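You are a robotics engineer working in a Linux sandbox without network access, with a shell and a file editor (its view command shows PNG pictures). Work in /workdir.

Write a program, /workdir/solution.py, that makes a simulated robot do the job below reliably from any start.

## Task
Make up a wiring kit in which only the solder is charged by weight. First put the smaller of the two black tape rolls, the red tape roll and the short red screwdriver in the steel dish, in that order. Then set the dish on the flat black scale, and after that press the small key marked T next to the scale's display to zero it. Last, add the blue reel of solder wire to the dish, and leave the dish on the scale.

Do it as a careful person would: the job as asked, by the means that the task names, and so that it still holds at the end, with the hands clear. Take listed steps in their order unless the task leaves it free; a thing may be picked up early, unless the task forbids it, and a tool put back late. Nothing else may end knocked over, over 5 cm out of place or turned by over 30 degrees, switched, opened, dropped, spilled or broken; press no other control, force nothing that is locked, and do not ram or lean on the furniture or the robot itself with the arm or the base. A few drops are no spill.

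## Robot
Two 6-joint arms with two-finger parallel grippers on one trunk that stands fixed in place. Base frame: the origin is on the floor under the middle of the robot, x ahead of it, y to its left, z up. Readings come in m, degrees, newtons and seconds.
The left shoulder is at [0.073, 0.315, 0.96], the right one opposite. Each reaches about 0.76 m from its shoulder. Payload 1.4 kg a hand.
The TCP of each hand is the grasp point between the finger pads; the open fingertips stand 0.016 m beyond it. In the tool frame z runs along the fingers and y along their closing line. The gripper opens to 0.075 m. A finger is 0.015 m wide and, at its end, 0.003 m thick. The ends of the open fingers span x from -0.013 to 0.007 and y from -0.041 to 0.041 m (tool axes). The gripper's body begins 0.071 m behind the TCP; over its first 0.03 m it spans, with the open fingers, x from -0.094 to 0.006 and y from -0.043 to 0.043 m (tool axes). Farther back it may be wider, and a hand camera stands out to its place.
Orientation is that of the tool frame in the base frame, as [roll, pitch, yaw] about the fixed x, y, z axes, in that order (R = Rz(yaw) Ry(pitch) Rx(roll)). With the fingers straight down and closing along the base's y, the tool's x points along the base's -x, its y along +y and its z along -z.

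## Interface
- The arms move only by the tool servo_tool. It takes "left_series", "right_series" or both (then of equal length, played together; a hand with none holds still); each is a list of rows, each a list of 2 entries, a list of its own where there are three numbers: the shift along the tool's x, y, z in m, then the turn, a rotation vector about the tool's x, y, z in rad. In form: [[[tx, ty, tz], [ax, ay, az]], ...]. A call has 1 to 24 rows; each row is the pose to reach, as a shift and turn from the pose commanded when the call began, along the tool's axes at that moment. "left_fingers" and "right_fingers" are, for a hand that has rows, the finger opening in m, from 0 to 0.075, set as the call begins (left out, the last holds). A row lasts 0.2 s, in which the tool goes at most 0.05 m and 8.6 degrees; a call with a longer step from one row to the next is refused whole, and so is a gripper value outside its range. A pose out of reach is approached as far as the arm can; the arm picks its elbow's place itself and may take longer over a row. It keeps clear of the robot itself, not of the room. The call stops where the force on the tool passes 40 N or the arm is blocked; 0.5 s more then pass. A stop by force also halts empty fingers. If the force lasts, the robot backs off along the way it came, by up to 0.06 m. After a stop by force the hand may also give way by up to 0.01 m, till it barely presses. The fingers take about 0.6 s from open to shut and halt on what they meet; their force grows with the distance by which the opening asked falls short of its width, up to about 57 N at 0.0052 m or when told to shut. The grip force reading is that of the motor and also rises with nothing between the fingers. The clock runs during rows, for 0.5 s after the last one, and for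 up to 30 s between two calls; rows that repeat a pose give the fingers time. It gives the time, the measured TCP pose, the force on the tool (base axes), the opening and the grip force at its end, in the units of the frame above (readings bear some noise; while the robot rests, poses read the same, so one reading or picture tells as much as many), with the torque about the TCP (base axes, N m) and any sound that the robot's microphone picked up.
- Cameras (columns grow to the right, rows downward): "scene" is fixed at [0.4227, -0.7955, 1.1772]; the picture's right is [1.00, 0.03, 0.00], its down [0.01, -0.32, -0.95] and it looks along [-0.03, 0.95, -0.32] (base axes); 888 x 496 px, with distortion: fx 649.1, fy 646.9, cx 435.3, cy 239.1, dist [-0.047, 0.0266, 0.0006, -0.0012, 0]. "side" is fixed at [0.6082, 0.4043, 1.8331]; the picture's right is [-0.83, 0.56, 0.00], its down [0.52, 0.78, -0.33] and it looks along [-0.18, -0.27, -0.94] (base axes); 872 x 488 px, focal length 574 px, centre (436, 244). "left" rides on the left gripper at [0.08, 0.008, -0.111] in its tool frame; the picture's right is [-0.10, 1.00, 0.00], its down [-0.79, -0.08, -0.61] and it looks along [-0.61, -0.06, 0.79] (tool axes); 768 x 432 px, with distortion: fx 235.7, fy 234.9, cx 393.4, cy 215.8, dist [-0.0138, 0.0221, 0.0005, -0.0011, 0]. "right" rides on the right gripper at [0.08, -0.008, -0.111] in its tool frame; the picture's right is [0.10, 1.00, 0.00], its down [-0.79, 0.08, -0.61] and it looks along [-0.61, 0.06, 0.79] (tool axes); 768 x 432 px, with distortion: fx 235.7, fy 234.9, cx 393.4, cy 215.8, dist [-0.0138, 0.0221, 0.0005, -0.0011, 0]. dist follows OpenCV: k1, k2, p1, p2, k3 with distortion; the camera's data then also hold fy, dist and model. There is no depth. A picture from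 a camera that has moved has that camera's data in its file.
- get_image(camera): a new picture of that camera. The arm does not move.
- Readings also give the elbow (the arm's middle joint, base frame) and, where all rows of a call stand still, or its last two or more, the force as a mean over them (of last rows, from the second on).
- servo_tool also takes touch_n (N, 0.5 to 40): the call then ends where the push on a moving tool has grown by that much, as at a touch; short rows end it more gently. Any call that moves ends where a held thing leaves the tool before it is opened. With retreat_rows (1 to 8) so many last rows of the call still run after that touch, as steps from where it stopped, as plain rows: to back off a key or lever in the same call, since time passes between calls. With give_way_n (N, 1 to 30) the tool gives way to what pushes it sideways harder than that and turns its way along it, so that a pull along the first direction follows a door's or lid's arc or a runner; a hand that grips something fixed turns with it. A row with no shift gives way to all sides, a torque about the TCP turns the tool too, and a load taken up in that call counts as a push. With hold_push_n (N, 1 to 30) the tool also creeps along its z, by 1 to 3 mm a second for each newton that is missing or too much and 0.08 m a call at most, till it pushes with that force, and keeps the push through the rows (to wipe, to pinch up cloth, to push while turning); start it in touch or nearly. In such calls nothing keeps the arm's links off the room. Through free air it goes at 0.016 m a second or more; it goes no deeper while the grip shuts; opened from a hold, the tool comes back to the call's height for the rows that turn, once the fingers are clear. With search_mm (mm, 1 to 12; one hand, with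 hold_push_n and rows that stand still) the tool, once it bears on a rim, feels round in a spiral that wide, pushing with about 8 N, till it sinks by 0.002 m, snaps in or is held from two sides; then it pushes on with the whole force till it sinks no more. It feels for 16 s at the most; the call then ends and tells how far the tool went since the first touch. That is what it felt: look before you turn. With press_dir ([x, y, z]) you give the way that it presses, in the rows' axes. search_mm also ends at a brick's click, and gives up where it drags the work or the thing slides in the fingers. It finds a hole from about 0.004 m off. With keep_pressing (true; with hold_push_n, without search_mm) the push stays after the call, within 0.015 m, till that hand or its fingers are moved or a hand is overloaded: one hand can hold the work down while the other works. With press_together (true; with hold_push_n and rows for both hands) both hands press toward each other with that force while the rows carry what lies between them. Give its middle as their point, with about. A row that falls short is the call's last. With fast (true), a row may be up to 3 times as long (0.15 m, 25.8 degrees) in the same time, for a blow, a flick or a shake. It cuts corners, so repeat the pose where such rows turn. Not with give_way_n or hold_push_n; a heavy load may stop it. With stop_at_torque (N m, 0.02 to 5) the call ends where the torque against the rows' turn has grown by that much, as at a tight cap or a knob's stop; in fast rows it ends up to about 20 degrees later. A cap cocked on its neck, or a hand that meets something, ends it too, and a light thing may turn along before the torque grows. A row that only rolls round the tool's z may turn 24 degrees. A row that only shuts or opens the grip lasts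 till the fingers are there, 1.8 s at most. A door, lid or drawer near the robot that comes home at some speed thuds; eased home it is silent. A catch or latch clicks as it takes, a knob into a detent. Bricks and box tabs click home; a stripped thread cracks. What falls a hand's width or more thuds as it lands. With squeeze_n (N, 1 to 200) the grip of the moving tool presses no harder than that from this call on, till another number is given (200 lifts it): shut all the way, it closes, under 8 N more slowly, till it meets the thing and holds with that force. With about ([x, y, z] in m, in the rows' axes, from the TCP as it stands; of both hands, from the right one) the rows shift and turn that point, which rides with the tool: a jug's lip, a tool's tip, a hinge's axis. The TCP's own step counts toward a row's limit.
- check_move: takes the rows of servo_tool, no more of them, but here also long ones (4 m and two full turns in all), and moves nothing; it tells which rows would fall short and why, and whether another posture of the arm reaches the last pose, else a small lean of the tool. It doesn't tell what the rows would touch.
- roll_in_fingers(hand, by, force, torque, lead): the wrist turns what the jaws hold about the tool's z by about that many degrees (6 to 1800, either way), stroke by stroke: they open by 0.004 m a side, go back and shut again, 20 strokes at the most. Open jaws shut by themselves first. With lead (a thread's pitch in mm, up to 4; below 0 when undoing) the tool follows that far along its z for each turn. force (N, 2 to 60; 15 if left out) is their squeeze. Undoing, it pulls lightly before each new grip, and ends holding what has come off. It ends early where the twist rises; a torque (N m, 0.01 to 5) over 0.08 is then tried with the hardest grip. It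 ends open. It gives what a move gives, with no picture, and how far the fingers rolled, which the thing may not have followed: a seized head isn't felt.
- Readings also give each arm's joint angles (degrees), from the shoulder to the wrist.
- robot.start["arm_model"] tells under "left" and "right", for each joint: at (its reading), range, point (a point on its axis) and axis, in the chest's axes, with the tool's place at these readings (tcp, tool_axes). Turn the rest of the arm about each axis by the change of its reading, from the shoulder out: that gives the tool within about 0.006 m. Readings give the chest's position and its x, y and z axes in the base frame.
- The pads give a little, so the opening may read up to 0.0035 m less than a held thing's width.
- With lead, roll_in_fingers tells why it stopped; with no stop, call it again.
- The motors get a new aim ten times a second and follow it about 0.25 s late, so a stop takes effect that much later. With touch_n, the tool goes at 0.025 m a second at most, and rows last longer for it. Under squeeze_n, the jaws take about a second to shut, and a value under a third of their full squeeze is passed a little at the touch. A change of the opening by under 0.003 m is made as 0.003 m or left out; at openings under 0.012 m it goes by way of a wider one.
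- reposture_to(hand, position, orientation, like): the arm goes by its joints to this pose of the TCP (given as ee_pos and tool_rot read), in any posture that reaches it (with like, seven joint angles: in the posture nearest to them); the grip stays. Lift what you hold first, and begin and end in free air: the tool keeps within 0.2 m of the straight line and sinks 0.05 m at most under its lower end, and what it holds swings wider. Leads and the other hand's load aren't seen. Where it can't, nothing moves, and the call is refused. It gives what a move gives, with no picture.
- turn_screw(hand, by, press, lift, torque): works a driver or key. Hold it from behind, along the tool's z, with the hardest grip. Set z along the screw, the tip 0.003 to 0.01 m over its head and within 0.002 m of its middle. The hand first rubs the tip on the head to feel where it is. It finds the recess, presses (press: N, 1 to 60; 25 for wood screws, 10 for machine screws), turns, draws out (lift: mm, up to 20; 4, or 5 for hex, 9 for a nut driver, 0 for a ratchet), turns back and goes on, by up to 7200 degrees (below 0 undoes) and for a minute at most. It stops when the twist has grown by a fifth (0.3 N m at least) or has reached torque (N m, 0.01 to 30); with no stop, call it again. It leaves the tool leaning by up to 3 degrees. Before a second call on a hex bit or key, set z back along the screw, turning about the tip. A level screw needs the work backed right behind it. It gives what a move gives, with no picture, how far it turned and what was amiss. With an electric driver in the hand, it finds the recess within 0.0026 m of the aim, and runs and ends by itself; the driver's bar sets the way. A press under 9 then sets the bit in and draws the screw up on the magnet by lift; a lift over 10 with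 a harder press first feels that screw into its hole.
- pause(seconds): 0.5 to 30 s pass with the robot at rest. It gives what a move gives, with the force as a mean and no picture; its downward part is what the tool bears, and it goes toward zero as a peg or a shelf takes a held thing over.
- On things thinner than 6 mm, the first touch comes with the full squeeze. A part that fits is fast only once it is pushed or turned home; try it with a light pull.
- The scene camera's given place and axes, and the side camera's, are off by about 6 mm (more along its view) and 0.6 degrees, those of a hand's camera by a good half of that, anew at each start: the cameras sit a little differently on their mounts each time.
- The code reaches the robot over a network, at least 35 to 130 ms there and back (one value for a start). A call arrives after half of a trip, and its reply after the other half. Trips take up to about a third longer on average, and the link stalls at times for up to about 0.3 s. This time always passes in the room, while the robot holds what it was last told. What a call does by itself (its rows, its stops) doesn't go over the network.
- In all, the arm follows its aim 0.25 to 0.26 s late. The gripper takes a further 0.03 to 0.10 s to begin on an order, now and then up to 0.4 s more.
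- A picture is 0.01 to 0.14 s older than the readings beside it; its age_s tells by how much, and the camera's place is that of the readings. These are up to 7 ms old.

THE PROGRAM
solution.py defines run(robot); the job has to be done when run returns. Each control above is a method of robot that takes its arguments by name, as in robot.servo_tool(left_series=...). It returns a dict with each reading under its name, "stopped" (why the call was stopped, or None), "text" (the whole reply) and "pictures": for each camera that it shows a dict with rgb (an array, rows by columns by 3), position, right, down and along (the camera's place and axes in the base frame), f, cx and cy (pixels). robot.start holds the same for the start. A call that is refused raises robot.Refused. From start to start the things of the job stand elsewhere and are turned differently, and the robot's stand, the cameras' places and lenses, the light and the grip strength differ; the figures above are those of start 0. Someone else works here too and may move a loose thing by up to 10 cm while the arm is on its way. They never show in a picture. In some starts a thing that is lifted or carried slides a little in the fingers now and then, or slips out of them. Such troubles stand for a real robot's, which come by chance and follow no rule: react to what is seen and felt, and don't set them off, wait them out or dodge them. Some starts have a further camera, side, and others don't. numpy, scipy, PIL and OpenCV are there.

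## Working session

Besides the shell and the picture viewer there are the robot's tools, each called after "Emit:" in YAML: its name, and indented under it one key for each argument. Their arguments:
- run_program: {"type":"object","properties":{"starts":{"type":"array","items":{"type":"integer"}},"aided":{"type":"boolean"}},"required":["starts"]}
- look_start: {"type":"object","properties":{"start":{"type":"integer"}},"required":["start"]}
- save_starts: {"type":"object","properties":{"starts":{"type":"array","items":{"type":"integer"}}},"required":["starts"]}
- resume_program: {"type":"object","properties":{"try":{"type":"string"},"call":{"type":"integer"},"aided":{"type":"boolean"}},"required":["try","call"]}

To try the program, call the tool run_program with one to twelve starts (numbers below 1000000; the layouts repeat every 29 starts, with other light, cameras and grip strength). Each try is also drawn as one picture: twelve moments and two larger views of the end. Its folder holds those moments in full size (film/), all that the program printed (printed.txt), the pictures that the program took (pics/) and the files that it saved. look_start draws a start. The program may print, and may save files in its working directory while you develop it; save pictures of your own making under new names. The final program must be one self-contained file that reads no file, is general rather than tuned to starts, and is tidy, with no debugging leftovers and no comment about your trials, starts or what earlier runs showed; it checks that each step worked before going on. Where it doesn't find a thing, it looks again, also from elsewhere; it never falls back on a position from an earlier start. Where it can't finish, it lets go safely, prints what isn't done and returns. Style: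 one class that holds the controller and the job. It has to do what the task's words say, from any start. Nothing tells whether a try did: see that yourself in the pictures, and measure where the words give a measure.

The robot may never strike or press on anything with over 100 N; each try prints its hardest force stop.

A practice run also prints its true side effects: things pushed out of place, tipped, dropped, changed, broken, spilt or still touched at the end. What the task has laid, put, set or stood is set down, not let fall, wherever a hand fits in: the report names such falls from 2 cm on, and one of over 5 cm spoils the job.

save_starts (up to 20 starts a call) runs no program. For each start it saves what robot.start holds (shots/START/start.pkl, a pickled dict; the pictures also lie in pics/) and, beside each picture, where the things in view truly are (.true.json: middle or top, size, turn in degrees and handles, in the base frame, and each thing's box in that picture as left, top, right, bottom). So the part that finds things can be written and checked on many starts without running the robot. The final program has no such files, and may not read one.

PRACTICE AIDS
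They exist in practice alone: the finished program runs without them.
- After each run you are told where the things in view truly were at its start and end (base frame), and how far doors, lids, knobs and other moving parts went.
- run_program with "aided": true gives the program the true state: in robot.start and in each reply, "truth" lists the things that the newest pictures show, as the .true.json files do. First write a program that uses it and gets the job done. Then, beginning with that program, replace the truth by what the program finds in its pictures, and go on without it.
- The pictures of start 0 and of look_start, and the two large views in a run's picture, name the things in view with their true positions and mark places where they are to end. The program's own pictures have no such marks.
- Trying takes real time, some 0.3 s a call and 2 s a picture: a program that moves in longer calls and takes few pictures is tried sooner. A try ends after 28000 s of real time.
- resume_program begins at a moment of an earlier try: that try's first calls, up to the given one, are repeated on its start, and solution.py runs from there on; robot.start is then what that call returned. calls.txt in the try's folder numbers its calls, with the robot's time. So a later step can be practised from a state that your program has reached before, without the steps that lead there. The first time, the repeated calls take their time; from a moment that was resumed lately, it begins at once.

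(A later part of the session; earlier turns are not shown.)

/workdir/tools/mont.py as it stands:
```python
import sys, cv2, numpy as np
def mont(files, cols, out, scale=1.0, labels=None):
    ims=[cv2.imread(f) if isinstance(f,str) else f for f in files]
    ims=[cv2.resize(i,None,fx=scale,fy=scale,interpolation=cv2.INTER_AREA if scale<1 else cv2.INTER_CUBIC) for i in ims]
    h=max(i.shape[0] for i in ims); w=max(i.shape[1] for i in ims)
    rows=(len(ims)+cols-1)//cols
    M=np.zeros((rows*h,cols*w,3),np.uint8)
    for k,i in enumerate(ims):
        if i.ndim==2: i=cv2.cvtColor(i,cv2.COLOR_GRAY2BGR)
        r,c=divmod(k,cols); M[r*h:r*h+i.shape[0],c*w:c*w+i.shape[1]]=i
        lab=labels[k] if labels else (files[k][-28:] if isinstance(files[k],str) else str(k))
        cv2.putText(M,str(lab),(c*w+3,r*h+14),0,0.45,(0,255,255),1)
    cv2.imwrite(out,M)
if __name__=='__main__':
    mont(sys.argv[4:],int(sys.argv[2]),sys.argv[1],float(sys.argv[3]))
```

View /workdir/view/a.png

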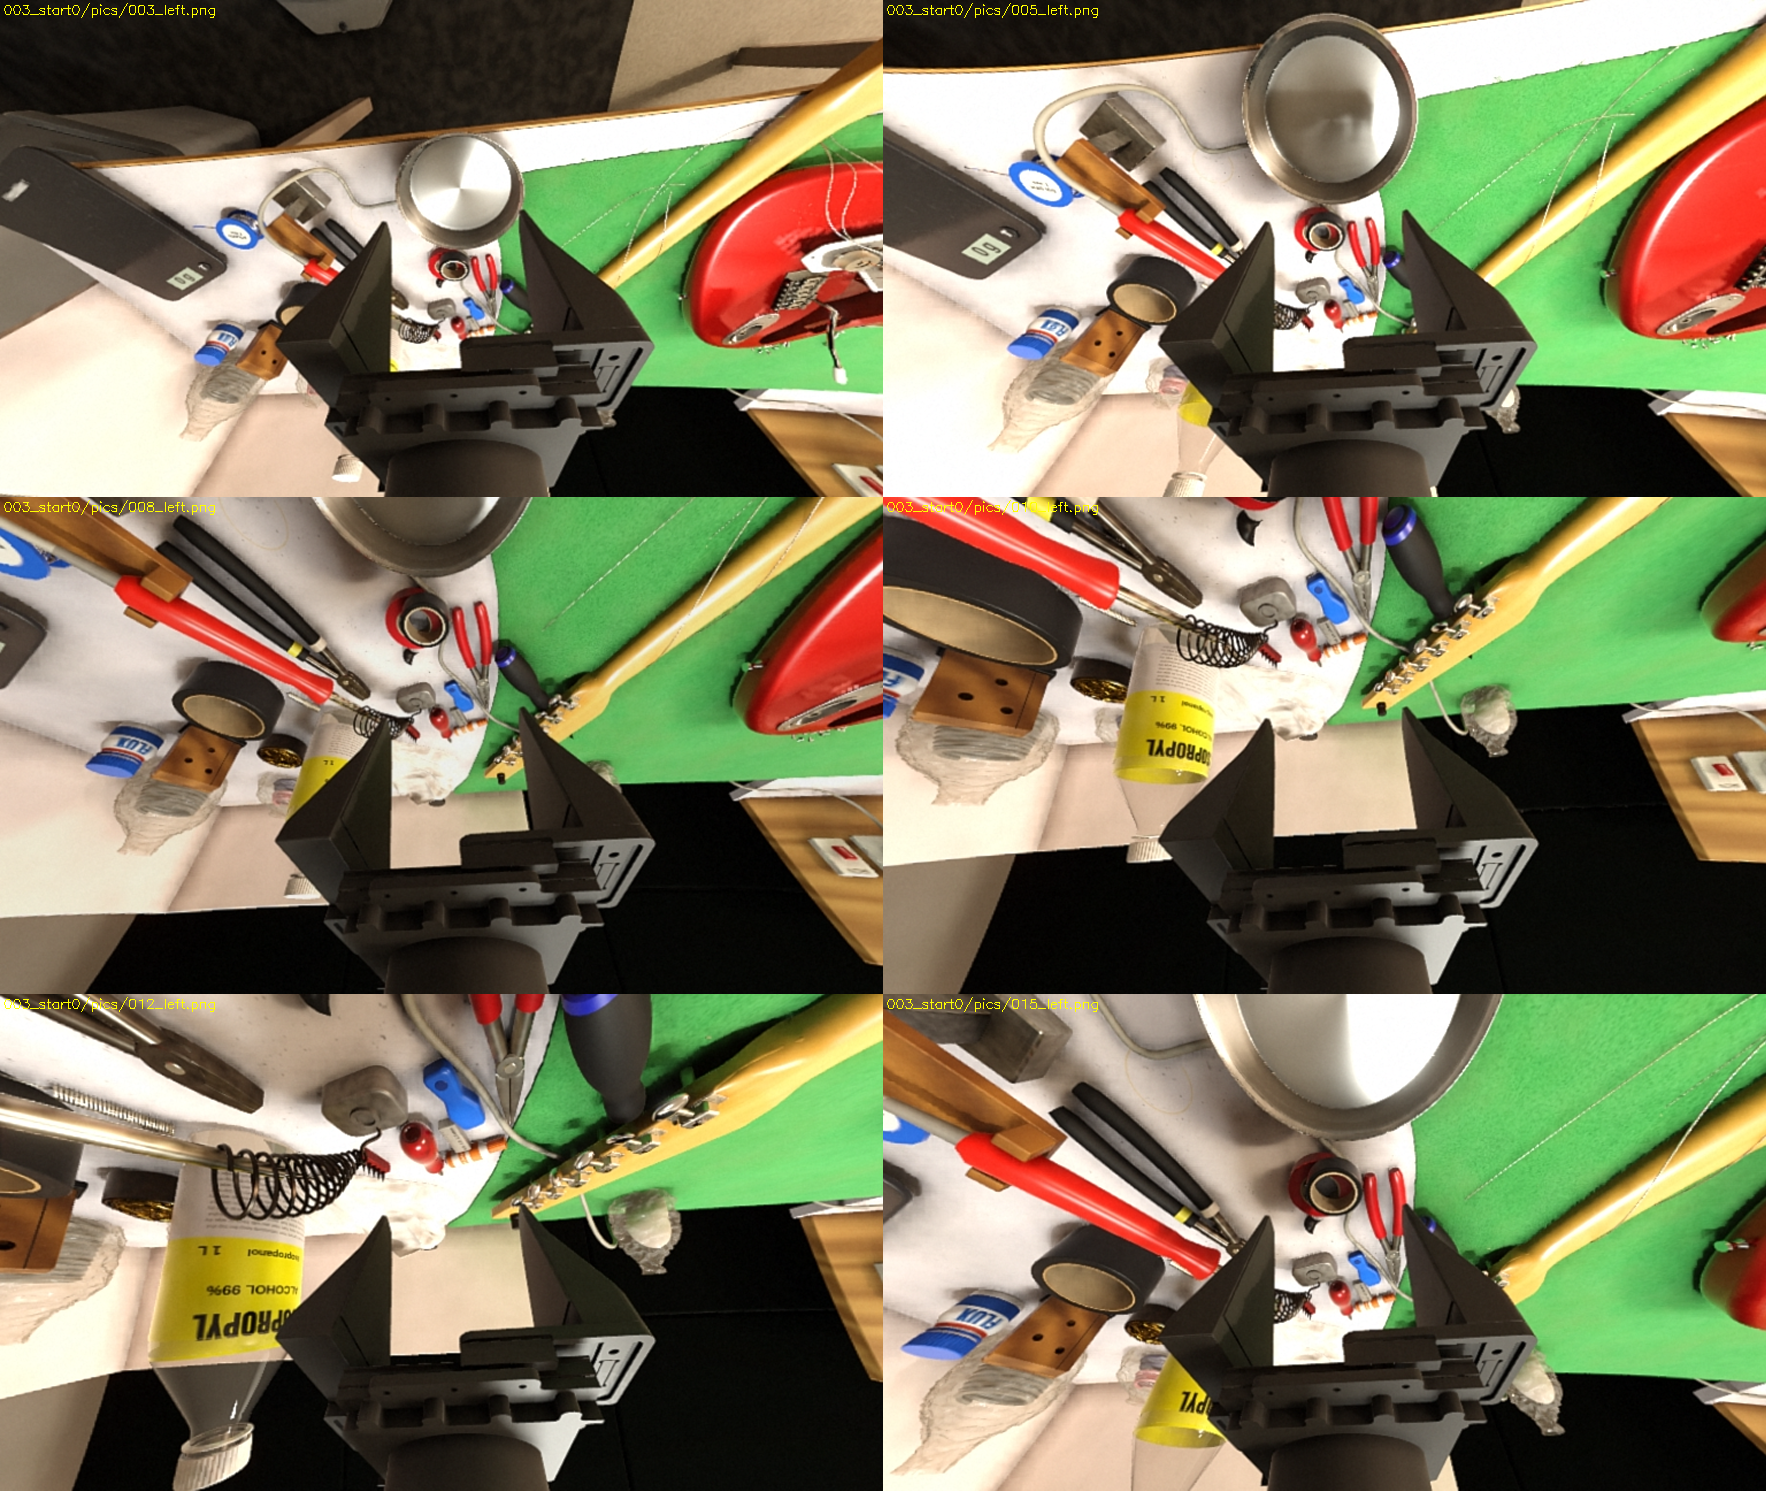

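View /workdir/runs/003_start0/film.png

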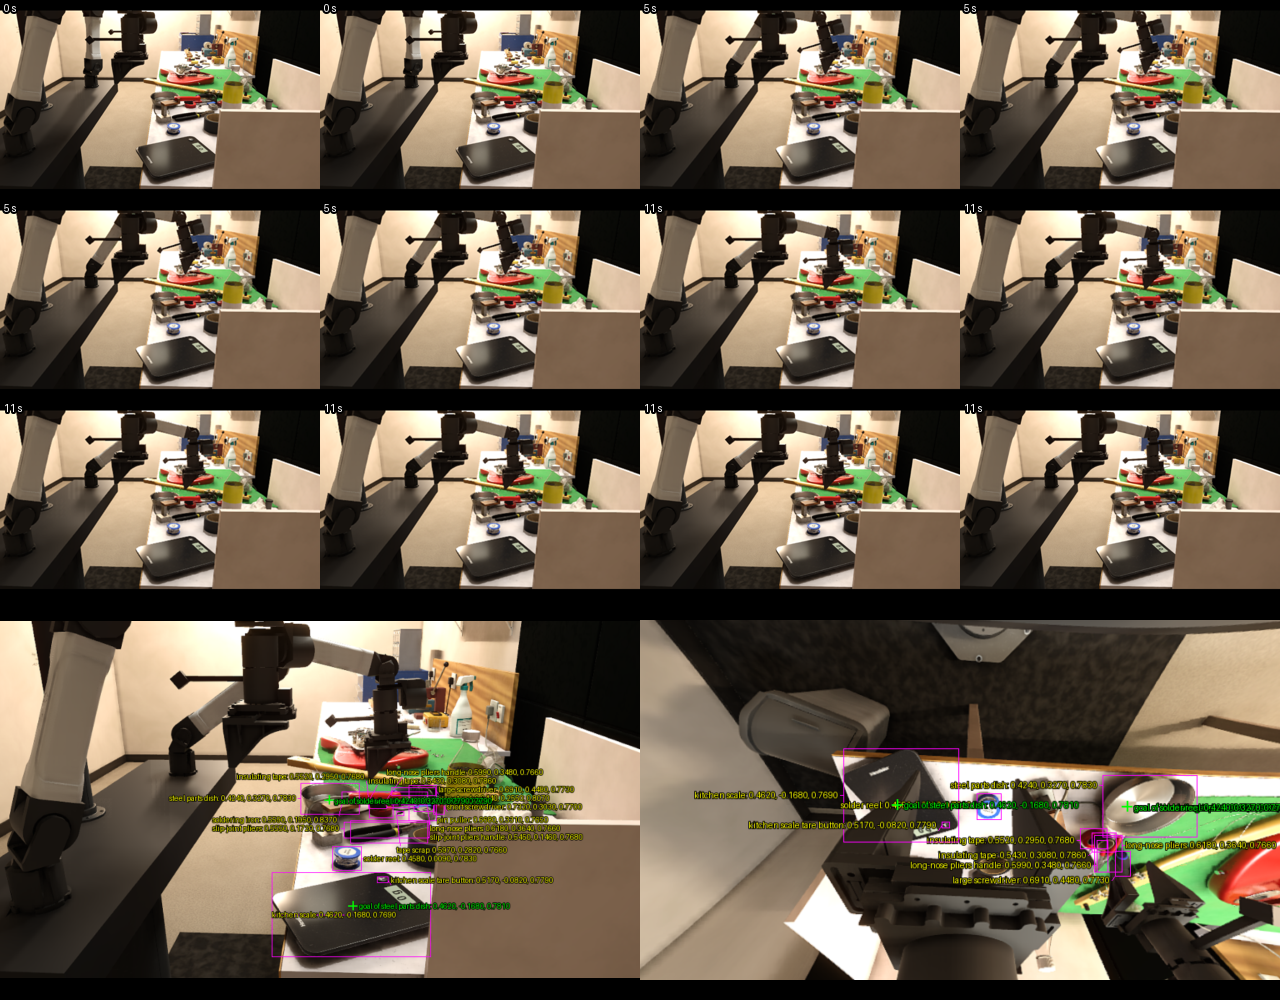

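```bash
cd /workdir; cat > solution.py <<'E'
import os, pickle, numpy as np
from scipy.spatial.transform import Rotation as Ro
def pose(yaw,lean,roll=0):
    return (Ro.from_euler('z',yaw,degrees=True)*Ro.from_euler('y',180-lean,degrees=True)*Ro.from_euler('z',roll,degrees=True))
def run(robot):
    log=[('start',robot.start)]
    cmd={}
    tr={t['name']:np.array(t['centre']) for t in robot.start['truth']}
    o=tr['steel parts dish']-[0.424,0.327,0.783]; o[2]=0
    def rep(h,p,R):
        r=robot.reposture_to(hand=h,position=list(p),orientation=list(R.as_euler('xyz',degrees=True))); cmd[h]=(np.array(p),R); log.append(('mv',h,cmd[h],r))
    def mv(h,q,R2,pic=True):
        p,R=cmd[h]; q=np.array(q)
        t=R.inv().apply(q-p); w=(R.inv()*R2).as_rotvec()
        n=int(max(np.linalg.norm(t)/0.025,np.linalg.norm(w)/0.1,1))+1
        rows=[[list(t*k/n),list(w*k/n)] for k in range(1,n+1)]
        r=robot.servo_tool(**{h+'_series':rows+[rows[-1]]}); cmd[h]=(q,R2); log.append(('mv',h,cmd[h],r))
        print(h,q.round(3),np.round((r[h+'_ee_pos']-q)*1000,1),np.degrees((Ro.from_euler('xyz',r[h+'_tool_rot'],degrees=True)*R2.inv()).as_rotvec()).round(1),r[h+'_contact_force'],r['stopped'])
        if pic: log.append(('img',h,robot.get_image(camera=h)))
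    rep('right',[0.25,-0.3,0.99],pose(0,0)); rep('left',[0.32,0.35,0.98],pose(0,0))
    for q,a in [([0.38,0.40,0.98],(0,0,0)),([0.44,0.33,0.96],(0,0,0)),([0.46,0.33,0.90],(0,0,0)),([0.52,0.31,0.89],(0,5,0)),([0.53,0.31,0.85],(0,5,0)),([0.53,0.31,0.90],(0,8,30)),([0.53,0.33,0.92],(0,10,-30)),
                ([0.60,0.33,0.93],(0,30,0)),([0.66,0.32,0.87],(0,42,0)),([0.56,0.33,0.97],(0,25,0)),([0.45,0.30,0.93],(0,0,70)),([0.43,0.28,0.93],(0,0,-70)),([0.45,0.18,0.95],(-20,5,0)),([0.45,0.05,0.95],(-35,15,0)),([0.45,-0.05,0.93],(-40,25,0)),([0.42,0.15,0.98],(-20,10,0))]:
        mv('left',np.array(q)+o,pose(*a))
    mv('left',[0.25,0.4,0.99],pose(0,0),False)
    for q,a in [([0.36,-0.2,0.98],(0,0,0)),([0.44,-0.18,0.95],(10,0,0)),([0.46,-0.15,0.88],(20,0,0)),([0.5,-0.12,0.86],(20,10,0)),([0.46,-0.12,0.9],(20,5,50)),([0.44,-0.12,0.9],(20,0,-50)),([0.45,-0.0,0.90],(35,10,0)),([0.42,0.1,0.95],(45,20,0)),([0.40,0.2,0.95],(55,30,0)),([0.40,0.0,0.98],(30,10,0))]:
        mv('right',np.array(q)+o,pose(*a))
    pickle.dump(log,open('log.pkl','wb'))
E
```

```text
(no output)
```

Emit:
run_program:
  starts: [0,2,3,9]
  aided: true

```text
start 0: the program crashed; ended at 26 s after 25 calls; force stops 0; side effects: none; picture: runs/004_start0/film.png
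truly, at the start (base frame, m): insulating tape middle [0.543, 0.308, 0.786], turned -90.0 degrees; steel parts dish middle [0.424, 0.327, 0.783], turned -92.0 degrees; insulating tape middle [0.552, 0.295, 0.768], turned -90.0 degrees; short screwdriver middle [0.732, 0.303, 0.77], turned -99.0 degrees; kitchen scale middle [0.462, -0.168, 0.769], turned 115.0 degrees; kitchen scale tare button middle [0.517, -0.082, 0.779], slid to -0.0 (shut 0.0, open 0.002); solder reel middle [0.458, 0.009, 0.783], turned -106.0 degrees; handle rest middle [0.439, 0.13, 0.808], turned -152.0 degrees; guitar string middle [0.501, 0.509, 0.767]; guitar string middle [0.502, 0.577, 0.777]; soldering iron middle [0.559, 0.195, 0.837], turned 28.0 degrees; slip-joint pliers handle middle [0.545, 0.146, 0.768], turned to 0.0 degrees (shut 0.0, open 28.0); guitar string middle [0.543, 0.591, 0.776]; guitar string middle [0.488, 0.753, 0.815]; slip-joint pliers middle [0.555, 0.172, 0.768], turned -155.0 degrees; guitar string middle [0.491, 0.757, 0.813]
truly, at the end (base frame, m): insulating tape middle [0.543, 0.308, 0.786], turned -90.0 degrees; steel parts dish middle [0.424, 0.327, 0.783], turned -92.0 degrees; insulating tape middle [0.552, 0.295, 0.768], turned -90.0 degrees; short screwdriver middle [0.732, 0.303, 0.77], turned -99.0 degrees; kitchen scale middle [0.462, -0.168, 0.769], turned 115.0 degrees; kitchen scale tare button middle [0.517, -0.082, 0.779], slid to -0.0 (shut 0.0, open 0.002); solder reel middle [0.458, 0.009, 0.783], turned -106.0 degrees; soldering iron middle [0.559, 0.195, 0.837], turned 28.0 degrees; tape scrap middle [0.597, 0.282, 0.766], turned -90.0 degrees; handle rest middle [0.439, 0.13, 0.808], turned -152.0 degrees; long-nose pliers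 handle middle [0.599, 0.348, 0.766], turned to -0.0 degrees (shut 0.0, open 28.0); slip-joint pliers middle [0.555, 0.172, 0.768], turned -155.0 degrees; long-nose pliers middle [0.618, 0.364, 0.766], turned -173.0 degrees; slip-joint pliers handle middle [0.545, 0.146, 0.768], turned to 0.0 degrees (shut 0.0, open 28.0); iron stand middle [0.644, 0.255, 0.807], turned -165.0 degrees; large screwdriver middle [0.691, 0.448, 0.773], turned -65.0 degrees
truly, parts that move: kitchen scale tare button slides from 0 (shut) to 2 (open) mm: -0 at the start, -0 to -0 on the way, -0 at the end; slip-joint pliers handle turns from 0 (shut) to 28 (open) degrees: 0 at the start, 0 to 0 on the way, 0 at the end; long-nose pliers handle turns from 0 (shut) to 28 (open) degrees: -0 at the start, -0 to -0 on the way, -0 at the end; sixth tuner key turns from 0 (shut) to 360 (open) degrees: -0 at the start, -0 to -0 on the way, -0 at the end; fifth tuner key turns from 0 (shut) to 360 (open) degrees: -0 at the start, -0 to -0 on the way, -0 at the end
left [0.38 0.4  0.98] [-0.1 -0.5  1.6] [ 0.1 -0.6  0. ] [-4.8, -1.8, -2.6] None
left [0.44 0.33 0.96] [0.6 1.  2.5] [-0.2 -0.7 -0.4] [-5.8, -0.3, -2.7] None
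left [0.46 0.33 0.9 ] [0.6 1.5 6.8] [-0.2 -0.8 -0.3] [-5.5, 0.5, 1.1] None
left [0.52 0.31 0.89] [-2.2  3.1  6.1] [-0.1 -0.6 -0.2] [-8.0, 0.1, -1.1] None
left [0.53 0.31 0.85] [0.8 2.6 9.7] [-0.1 -0.8 -0.2] [-3.7, 0.1, 1.5] None
left [0.53 0.31 0.9 ] [ 0.3  0.8 -4.6] [-0.2  0.6  0.7] [6.1, 0.0, 0.0] None
left [0.53 0.33 0.92] [-0.4 -1.  -8.5] [ 0.1  1.1 -0.7] [6.2, -0.2, -1.3] None
left [0.6  0.33 0.93] [-2.   3.7 -7.4] [0.3 1.3 0.8] [1.3, 0.2, -0.8] None
left [0.66 0.32 0.87] [-1.   2.7  9.4] [ 0.3 -0.5  0.1] [-0.8, 0.2, 1.3] None
left [0.56 0.33 0.97] [ -1.   -2.9 -10.1] [-0.2  0.8  0.1] [9.4, 0.0, 1.1] None
left [0.45 0.3  0.93] [ 0.2  0.3 -4.9] [-0.2  0.5  0.8] [6.1, -0.5, 0.3] None
Traceback (most recent call last):
  File "solution.py", line 23, in run
    mv('left',np.array(q)+o,pose(*a))
    ~~^^^^^^^^^^^^^^^^^^^^^^^^^^^^^^^
  File "solution.py", line 17, in mv
    r=robot.servo_tool(**{h+'_series':rows+[rows[-1]]}); cmd[h]=(q,R2); log.append(('mv',h,cmd[h],r))
Refused: the rows must be a list of 1 to 24 entries

start 2: the program crashed; ended at 26 s after 25 calls; force stops 0; side effects: none; picture: runs/004_start2/film.png
truly, at the start (base frame, m): insulating tape middle [0.493, 0.258, 0.786], turned -90.0 degrees; steel parts dish middle [0.374, 0.277, 0.783], turned -92.0 degrees; insulating tape middle [0.502, 0.245, 0.768], turned -90.0 degrees; short screwdriver middle [0.682, 0.253, 0.77], turned -99.0 degrees; kitchen scale middle [0.451, -0.204, 0.769], turned 170.0 degrees; kitchen scale tare button middle [0.411, -0.11, 0.779], slid to -0.0 (shut 0.0, open 0.002); solder reel middle [0.469, -0.03, 0.783], turned -169.0 degrees; soldering iron middle [0.509, 0.145, 0.837], turned 28.0 degrees; handle rest middle [0.389, 0.08,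 0.808], turned -152.0 degrees; slip-joint pliers middle [0.505, 0.122, 0.768], turned -155.0 degrees; slip-joint pliers handle middle [0.495, 0.096, 0.768], turned to 0.0 degrees (shut 0.0, open 28.0); tape scrap middle [0.547, 0.232, 0.766], turned -90.0 degrees; long-nose pliers handle middle [0.549, 0.298, 0.766], turned to -0.0 degrees (shut 0.0, open 28.0); long-nose pliers middle [0.568, 0.314, 0.766], turned -173.0 degrees; guitar string middle [0.451, 0.459, 0.767]; iron stand middle [0.594, 0.205, 0.807], turned -165.0 degrees
truly, at the end (base frame, m): insulating tape middle [0.493, 0.258, 0.786], turned -90.0 degrees; steel parts dish middle [0.374, 0.277, 0.783], turned -92.0 degrees; insulating tape middle [0.502, 0.245, 0.768], turned -90.0 degrees; short screwdriver middle [0.682, 0.253, 0.77], turned -99.0 degrees; kitchen scale middle [0.451, -0.204, 0.769], turned 170.0 degrees; kitchen scale tare button middle [0.411, -0.11, 0.779], slid to -0.0 (shut 0.0, open 0.002); solder reel middle [0.469, -0.03, 0.783], turned -169.0 degrees; soldering iron middle [0.509, 0.145, 0.837], turned 28.0 degrees; tape scrap middle [0.547, 0.232, 0.766], turned -90.0 degrees; handle rest middle [0.389, 0.08, 0.808], turned -152.0 degrees; long-nose pliers handle middle [0.549, 0.298, 0.766], turned to -0.0 degrees (shut 0.0, open 28.0); slip-joint pliers middle [0.505, 0.122, 0.768], turned -155.0 degrees; long-nose pliers middle [0.568, 0.314, 0.766], turned -173.0 degrees; slip-joint pliers handle middle [0.495, 0.096, 0.768], turned to 0.0 degrees (shut 0.0, open 28.0); iron stand middle [0.594, 0.205, 0.807], turned -165.0 degrees; large screwdriver middle [0.641, 0.398, 0.773], turned -65.0 degrees
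truly, parts that move: kitchen scale tare button slides from 0 (shut) to 2 (open) mm: -0 at the start, -0 to -0 on the way, -0 at the end; slip-joint pliers handle turns from 0 (shut) to 28 (open) degrees: 0 at the start, 0 to 0 on the way, 0 at the end; long-nose pliers handle turns from 0 (shut) to 28 (open) degrees: -0 at the start, -0 to -0 on the way, -0 at the end; sixth tuner key turns from 0 (shut) to 360 (open) degrees: -0 at the start, -0 to -0 on the way, -0 at the end; fifth tuner key turns from 0 (shut) to 360 (open) degrees: -0 at the start, -0 to -0 on the way, -0 at the end
left [0.33 0.35 0.98] [-1.1  0.3  0.1] [-0.1  0.1  0.2] [-3.1, -0.3, -1.9] None
left [0.39 0.28 0.96] [-1.7 -0.2  1.9] [-0.2  0.1  0. ] [-6.3, 0.7, -1.8] None
left [0.41 0.28 0.9 ] [ 1.3 -0.3  6.1] [-0.2 -0.6  0.1] [0.1, 0.0, 0.8] None
left [0.47 0.26 0.89] [-1.3  0.7  2.1] [-0.2 -0.1 -0.1] [-0.6, 0.0, 1.0] None
left [0.48 0.26 0.85] [0.1 0.7 5. ] [-0.2 -0.8 -0. ] [-1.6, 0.7, 1.5] None
left [0.48 0.26 0.9 ] [-2.8  1.7 -8.3] [-0.   1.   0.6] [1.4, -0.3, -1.7] None
left [0.48 0.28 0.92] [-0.1 -1.9 -5. ] [ 0.2  0.7 -0.7] [5.8, -0.4, 0.3] None
left [0.55 0.28 0.93] [-0.5  2.9 -5.1] [0.3 0.9 0.6] [5.5, 0.6, 1.7] None
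left [0.61 0.27 0.87] [0.8 2.2 7.6] [ 0.  -0.5  0.1] [-0.5, 1.1, 0.0] None
left [0.51 0.28 0.97] [ 0.9 -1.2 -5.8] [ 0.2  0.7 -0.1] [-6.8, 0.7, -3.9] None
left [0.4  0.25 0.93] [ 1.8  1.2 -2.3] [-0.3  0.1  0.7] [4.4, 0.1, -0.1] None
Traceback (most recent call last):
  File "solution.py", line 23, in run
    mv('left',np.array(q)+o,pose(*a))
    ~~^^^^^^^^^^^^^^^^^^^^^^^^^^^^^^^
  File "solution.py", line 17, in mv
    r=robot.servo_tool(**{h+'_series':rows+[rows[-1]]}); cmd[h]=(q,R2); log.append(('mv',h,cmd[h],r))
Refused: the rows must be a list of 1 to 24 entries

start 3: the program crashed; ended at 26 s after 25 calls; force stops 0; side effects: none; picture: runs/004_start3/film.png
truly, at the start (base frame, m): insulating tape middle [0.493, 0.208, 0.786], turned -90.0 degrees; steel parts dish middle [0.374, 0.227, 0.783], turned -92.0 degrees; insulating tape middle [0.502, 0.195, 0.768], turned -90.0 degrees; short screwdriver middle [0.682, 0.203, 0.77], turned -99.0 degrees; kitchen scale middle [0.412, -0.305, 0.769], turned 126.0 degrees; kitchen scale tare button middle [0.45, -0.21, 0.779], slid to -0.0 (shut 0.0, open 0.002); solder reel middle [0.36, -0.08, 0.783], turned 74.0 degrees; handle rest middle [0.389, 0.03, 0.808], turned -152.0 degrees; string offcut middle [0.414, 0.488, 0.763]; guitar string middle [0.452, 0.477, 0.777]; soldering iron middle [0.509, 0.095, 0.837], turned 28.0 degrees; guitar string middle [0.438, 0.653, 0.815]; guitar string middle [0.451, 0.409, 0.767]; guitar string middle [0.441, 0.657, 0.813]; guitar string middle [0.433, 0.666, 0.814]; guitar string middle [0.493, 0.491, 0.776]
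truly, at the end (base frame, m): insulating tape middle [0.493, 0.208, 0.786], turned -90.0 degrees; steel parts dish middle [0.374, 0.227, 0.783], turned -92.0 degrees; insulating tape middle [0.502, 0.195, 0.768], turned -90.0 degrees; short screwdriver middle [0.682, 0.203, 0.77], turned -99.0 degrees; kitchen scale middle [0.412, -0.305, 0.769], turned 126.0 degrees; kitchen scale tare button middle [0.45, -0.21, 0.779], slid to -0.0 (shut 0.0, open 0.002); solder reel middle [0.36, -0.08, 0.783], turned 74.0 degrees; soldering iron middle [0.509, 0.095, 0.837], turned 28.0 degrees; tape scrap middle [0.547, 0.182, 0.766], turned -90.0 degrees; handle rest middle [0.389, 0.03, 0.808], turned -152.0 degrees; long-nose pliers handle middle [0.549, 0.248, 0.766], turned to -0.0 degrees (shut 0.0, open 28.0); slip-joint pliers middle [0.505, 0.072, 0.768], turned -155.0 degrees; long-nose pliers middle [0.568, 0.264, 0.766], turned -173.0 degrees; slip-joint pliers handle middle [0.495, 0.046, 0.768], turned to 0.0 degrees (shut 0.0, open 28.0); iron stand middle [0.594, 0.155, 0.807], turned -165.0 degrees; large screwdriver middle [0.641, 0.348, 0.773], turned -65.0 degrees
truly, parts that move: kitchen scale tare button slides from 0 (shut) to 2 (open) mm: -0 at the start, -0 to -0 on the way, -0 at the end; long-nose pliers handle turns from 0 (shut) to 28 (open) degrees: -0 at the start, -0 to -0 on the way, -0 at the end; slip-joint pliers handle turns from 0 (shut) to 28 (open) degrees: 0 at the start, 0 to 0 on the way, 0 at the end; sixth tuner key turns from 0 (shut) to 360 (open) degrees: -0 at the start, -0 to -0 on the way, -0 at the end; fifth tuner key turns from 0 (shut) to 360 (open) degrees: -0 at the start, -0 to -0 on the way, -0 at the end
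left [0.33 0.3  0.98] [-2.2  0.7  0.1] [-0.1  0.  -0.2] [-3.6, 0.9, -2.5] None
left [0.39 0.23 0.96] [-0.1  0.9  0.6] [-0.3 -0.3 -0.3] [-4.7, 1.5, -1.8] None
left [0.41 0.23 0.9 ] [ 0.4 -1.6  4.6] [-0.3 -0.6 -0.1] [0.0, 0.7, 2.0] None
left [0.47 0.21 0.89] [0.2 0.3 3.2] [-0.3 -0.2 -0.3] [-2.1, 0.2, 0.0] None
left [0.48 0.21 0.85] [ 0.5 -1.   6.4] [-0.4 -0.6 -0.2] [-0.1, 1.0, 1.6] None
left [0.48 0.21 0.9 ] [-1.8  1.  -7.9] [-0.2  0.9  0.5] [2.3, -0.3, -1.4] None
left [0.48 0.23 0.92] [-1.  -0.8 -5.1] [ 0.4  0.8 -0.6] [-0.5, 0.1, 0.1] None
left [0.55 0.23 0.93] [-0.8  2.  -6.5] [-0.1  0.8  0.4] [6.6, -0.2, 0.9] None
left [0.61 0.22 0.87] [-0.   1.4  8.8] [-0.5 -0.4  0.1] [-1.0, 0.5, 1.5] None
left [0.51 0.23 0.97] [-0.1  2.4 -8.3] [ 0.5  1.1 -0.1] [-0.4, -0.1, -2.6] None
left [0.4  0.2  0.93] [-0.8  0.3 -3.8] [-0.3  0.5  0.5] [0.7, -0.1, -0.6] None
Traceback (most recent call last):
  File "solution.py", line 23, in run
    mv('left',np.array(q)+o,pose(*a))
    ~~^^^^^^^^^^^^^^^^^^^^^^^^^^^^^^^
  File "solution.py", line 17, in mv
    r=robot.servo_tool(**{h+'_series':rows+[rows[-1]]}); cmd[h]=(q,R2); log.append(('mv',h,cmd[h],r))
Refused: the rows must be a list of 1 to 24 entries

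start 9: the program crashed; ended at 25 s after 25 calls; force stops 0; side effects: none; picture: runs/004_start9/film.png
truly, at the start (base frame, m): insulating tape middle [0.543, 0.208, 0.786], turned -90.0 degrees; steel parts dish middle [0.424, 0.227, 0.783], turned -92.0 degrees; insulating tape middle [0.552, 0.195, 0.768], turned -90.0 degrees; short screwdriver middle [0.732, 0.203, 0.77], turned -99.0 degrees; kitchen scale middle [0.476, -0.238, 0.769], turned 70.0 degrees; kitchen scale tare button middle [0.576, -0.216, 0.779], slid to -0.0 (shut 0.0, open 0.002); solder reel middle [0.467, -0.065, 0.783], turned -74.0 degrees; handle rest middle [0.439, 0.03, 0.808], turned -152.0 degrees; soldering iron middle [0.559, 0.095, 0.837], turned 28.0 degrees; guitar string middle [0.501, 0.409, 0.767]; slip-joint pliers middle [0.555, 0.072, 0.768], turned -155.0 degrees; long-nose pliers handle middle [0.599, 0.248, 0.766], turned to -0.0 degrees (shut 0.0, open 28.0); tape scrap middle [0.597, 0.182, 0.766], turned -90.0 degrees; long-nose pliers middle [0.618, 0.264, 0.766], turned -173.0 degrees; slip-joint pliers handle middle [0.545, 0.046, 0.768], turned to 0.0 degrees (shut 0.0, open 28.0); guitar string middle [0.502, 0.477, 0.777]
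truly, at the end (base frame, m): insulating tape middle [0.543, 0.208, 0.786], turned -90.0 degrees; steel parts dish middle [0.424, 0.227, 0.783], turned -92.0 degrees; insulating tape middle [0.552, 0.195, 0.768], turned -90.0 degrees; short screwdriver middle [0.732, 0.203, 0.77], turned -99.0 degrees; kitchen scale middle [0.476, -0.238, 0.769], turned 70.0 degrees; kitchen scale tare button middle [0.576, -0.216, 0.779], slid to -0.0 (shut 0.0, open 0.002); solder reel middle [0.467, -0.065, 0.783], turned -74.0 degrees; soldering iron middle [0.559, 0.095, 0.837], turned 28.0 degrees; tape scrap middle [0.597, 0.182, 0.766], turned -90.0 degrees; handle rest middle [0.439, 0.03, 0.808], turned -152.0 degrees; long-nose pliers handle middle [0.599, 0.248, 0.766], turned to -0.0 degrees (shut 0.0, open 28.0); slip-joint pliers middle [0.555, 0.072, 0.768], turned -155.0 degrees; long-nose pliers middle [0.618, 0.264, 0.766], turned -173.0 degrees; slip-joint pliers handle middle [0.545, 0.046, 0.768], turned to 0.0 degrees (shut 0.0, open 28.0); iron stand middle [0.644, 0.155, 0.807], turned -165.0 degrees; large screwdriver middle [0.691, 0.348, 0.773], turned -65.0 degrees
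truly, parts that move: kitchen scale tare button slides from 0 (shut) to 2 (open) mm: -0 at the start, -0 to -0 on the way, -0 at the end; long-nose pliers handle turns from 0 (shut) to 28 (open) degrees: -0 at the start, -0 to -0 on the way, -0 at the end; slip-joint pliers handle turns from 0 (shut) to 28 (open) degrees: 0 at the start, 0 to 0 on the way, 0 at the end; sixth tuner key turns from 0 (shut) to 360 (open) degrees: -0 at the start, -0 to -0 on the way, -0 at the end; fifth tuner key turns from 0 (shut) to 360 (open) degrees: -0 at the start, -0 to -0 on the way, -0 at the end
left [0.38 0.3  0.98] [-0.9  1.6 -0.3] [ 0.5 -0.4 -0.1] [-4.3, 0.0, -2.9] None
left [0.44 0.23 0.96] [0.1 3.3 0.8] [ 0.3 -0.5 -0.1] [-7.9, 1.1, -1.3] None
left [0.46 0.23 0.9 ] [2.4 1.3 5.7] [ 0.3 -0.7  0.1] [0.1, -0.1, 1.6] None
left [0.52 0.21 0.89] [1.1 3.2 3.4] [-0.2 -0.4 -0.3] [-10.1, 2.2, -1.7] None
left [0.53 0.21 0.85] [0.6 0.3 7.2] [-0.2 -0.6 -0.2] [0.3, -0.4, 1.1] None
left [0.53 0.21 0.9 ] [-0.3  0.5 -7.5] [-0.2  0.7  0.6] [8.0, -1.9, 0.6] None
left [0.53 0.23 0.92] [-0.9 -0.7 -6.4] [ 0.2  0.9 -0.7] [2.9, -0.9, 0.1] None
left [0.6  0.23 0.93] [-2.2 -0.1 -7.2] [-0.   1.1  0.5] [4.1, -0.3, 0.0] None
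left [0.66 0.22 0.87] [1.3 0.1 6.2] [-0.5 -0.4  0.3] [-0.1, -0.5, 1.9] None
left [0.56 0.23 0.97] [  0.8   1.2 -12.3] [ 0.6  1.  -0.2] [0.6, 0.2, -1.9] None
left [0.45 0.2  0.93] [ 0.8  0.3 -4.9] [-0.2  0.5  0.4] [1.9, -0.2, -0.1] None
Traceback (most recent call last):
  File "solution.py", line 23, in run
    mv('left',np.array(q)+o,pose(*a))
    ~~^^^^^^^^^^^^^^^^^^^^^^^^^^^^^^^
  File "solution.py", line 17, in mv
    r=robot.servo_tool(**{h+'_series':rows+[rows[-1]]}); cmd[h]=(q,R2); log.append(('mv',h,cmd[h],r))
Refused: the rows must be a list of 1 to 24 entries
```

```bash
cd /workdir; python3 - <<'E'
s=open('solution.py').read()
s=s.replace("n=int(max(np.linalg.norm(t)/0.025,np.linalg.norm(w)/0.1,1))+1","n=min(23,int(max(np.linalg.norm(t)/0.025,np.linalg.norm(w)/0.1,1))+1)")
s=s.replace("        print(h,q.round(3)","        0 and print(h,q.round(3)")
open('solution.py','w').write(s)
E
```

```text
(no output)
```

Emit:
run_program:
  starts: [0,7]
  aided: true

```text
start 0: the program ran to its end; ended at 68 s after 55 calls; force stops 0; side effects: none; picture: runs/005_start0/film.png
truly, at the start (base frame, m): insulating tape middle [0.543, 0.308, 0.786], turned -90.0 degrees; steel parts dish middle [0.424, 0.327, 0.783], turned -92.0 degrees; insulating tape middle [0.552, 0.295, 0.768], turned -90.0 degrees; short screwdriver middle [0.732, 0.303, 0.77], turned -99.0 degrees; kitchen scale middle [0.462, -0.168, 0.769], turned 115.0 degrees; kitchen scale tare button middle [0.517, -0.082, 0.779], slid to -0.0 (shut 0.0, open 0.002); solder reel middle [0.458, 0.009, 0.783], turned -106.0 degrees; handle rest middle [0.439, 0.13, 0.808], turned -152.0 degrees; guitar string middle [0.501, 0.509, 0.767]; guitar string middle [0.502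, 0.577, 0.777]; soldering iron middle [0.559, 0.195, 0.837], turned 28.0 degrees; slip-joint pliers handle middle [0.545, 0.146, 0.768], turned to 0.0 degrees (shut 0.0, open 28.0); guitar string middle [0.543, 0.591, 0.776]; guitar string middle [0.488, 0.753, 0.815]; slip-joint pliers middle [0.555, 0.172, 0.768], turned -155.0 degrees; guitar string middle [0.491, 0.757, 0.813]
truly, at the end (base frame, m): insulating tape middle [0.543, 0.308, 0.786], turned -90.0 degrees; steel parts dish middle [0.424, 0.327, 0.783], turned -92.0 degrees; insulating tape middle [0.552, 0.295, 0.768], turned -90.0 degrees; short screwdriver middle [0.732, 0.303, 0.77], turned -99.0 degrees; kitchen scale middle [0.462, -0.168, 0.769], turned 115.0 degrees; kitchen scale tare button middle [0.517, -0.082, 0.779], slid to -0.0 (shut 0.0, open 0.002); solder reel middle [0.458, 0.009, 0.783], turned -106.0 degrees; handle rest middle [0.439, 0.13, 0.808], turned -152.0 degrees; soldering iron middle [0.559, 0.195, 0.837], turned 28.0 degrees; cloth tape middle [0.629, 0.046, 0.784], turned -90.0 degrees; slip-joint pliers handle middle [0.545, 0.146, 0.768], turned to 0.0 degrees (shut 0.0, open 28.0); lid middle [0.692, -0.159, 0.824], turned -155.0 degrees; slip-joint pliers middle [0.555, 0.172, 0.768], turned -155.0 degrees; guitar string middle [0.501, 0.509, 0.767]; flux jar middle [0.692, -0.159, 0.794], turned -155.0 degrees; drilling block middle [0.716, -0.069, 0.802], turned -152.0 degrees
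truly, parts that move: kitchen scale tare button slides from 0 (shut) to 2 (open) mm: -0 at the start, -0 to -0 on the way, -0 at the end; slip-joint pliers handle turns from 0 (shut) to 28 (open) degrees: 0 at the start, 0 to 0 on the way, 0 at the end; long-nose pliers handle turns from 0 (shut) to 28 (open) degrees: -0 at the start, -0 to -0 on the way, -0 at the end; sixth tuner key turns from 0 (shut) to 360 (open) degrees: -0 at the start, -0 to -0 on the way, -0 at the end; fifth tuner key turns from 0 (shut) to 360 (open) degrees: -0 at the start, -0 to -0 on the way, -0 at the end

start 7: the program ran to its end; ended at 68 s after 55 calls; force stops 0; side effects: none; picture: runs/005_start7/film.png
truly, at the start (base frame, m): insulating tape middle [0.543, 0.258, 0.786], turned -90.0 degrees; steel parts dish middle [0.424, 0.277, 0.783], turned -92.0 degrees; insulating tape middle [0.552, 0.245, 0.768], turned -90.0 degrees; short screwdriver middle [0.732, 0.253, 0.77], turned -99.0 degrees; kitchen scale middle [0.466, -0.248, 0.769], turned 71.0 degrees; kitchen scale tare button middle [0.565, -0.224, 0.779], slid to -0.0 (shut 0.0, open 0.002); solder reel middle [0.526, -0.045, 0.783], turned 78.0 degrees; handle rest middle [0.439, 0.08, 0.808], turned -152.0 degrees; string offcut middle [0.464, 0.538, 0.763]; soldering iron middle [0.559, 0.145, 0.837], turned 28.0 degrees; guitar string middle [0.502, 0.527, 0.777]; guitar string middle [0.501, 0.459, 0.767]; guitar string middle [0.488, 0.703, 0.815]; guitar string middle [0.491, 0.707, 0.813]; guitar string middle [0.483, 0.716, 0.814]; guitar string middle [0.543, 0.541, 0.776]
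truly, at the end (base frame, m): insulating tape middle [0.543, 0.258, 0.786], turned -90.0 degrees; steel parts dish middle [0.424, 0.277, 0.783], turned -92.0 degrees; insulating tape middle [0.552, 0.245, 0.768], turned -90.0 degrees; short screwdriver middle [0.732, 0.253, 0.77], turned -99.0 degrees; kitchen scale middle [0.466, -0.248, 0.769], turned 71.0 degrees; kitchen scale tare button middle [0.565, -0.224, 0.779], slid to -0.0 (shut 0.0, open 0.002); solder reel middle [0.526, -0.045, 0.783], turned 78.0 degrees; handle rest middle [0.439, 0.08, 0.808], turned -152.0 degrees; soldering iron middle [0.559, 0.145, 0.837], turned 28.0 degrees; slip-joint pliers handle middle [0.545, 0.096, 0.768], turned to 0.0 degrees (shut 0.0, open 28.0); cloth tape middle [0.629, -0.004, 0.784], turned -90.0 degrees; slip-joint pliers middle [0.555, 0.122, 0.768], turned -155.0 degrees; string offcut middle [0.464, 0.538, 0.763]; guitar string middle [0.501, 0.459, 0.767]; lid middle [0.714, 0.102, 0.988], turned -152.0 degrees; long spring middle [0.656, 0.067, 0.764], turned -55.0 degrees
truly, parts that move: kitchen scale tare button slides from 0 (shut) to 2 (open) mm: -0 at the start, -0 to -0 on the way, -0 at the end; long-nose pliers handle turns from 0 (shut) to 28 (open) degrees: -0 at the start, -0 to -0 on the way, -0 at the end; slip-joint pliers handle turns from 0 (shut) to 28 (open) degrees: 0 at the start, 0 to 0 on the way, 0 at the end; sixth tuner key turns from 0 (shut) to 360 (open) degrees: -0 at the start, -0 to -0 on the way, -0 at the end; fifth tuner key turns from 0 (shut) to 360 (open) degrees: -0 at the start, -0 to -0 on the way, -0 at the end
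```

```bash
cd /workdir; ls runs; python3 tools/mont.py view/a.png 3 0.8 $(ls runs/005_start0/pics/*_{left,right}.png | grep -v 000_ | tail -15)
```

```text
003_start0
004_start0
004_start2
004_start3
004_start9
005_start0
005_start7
```

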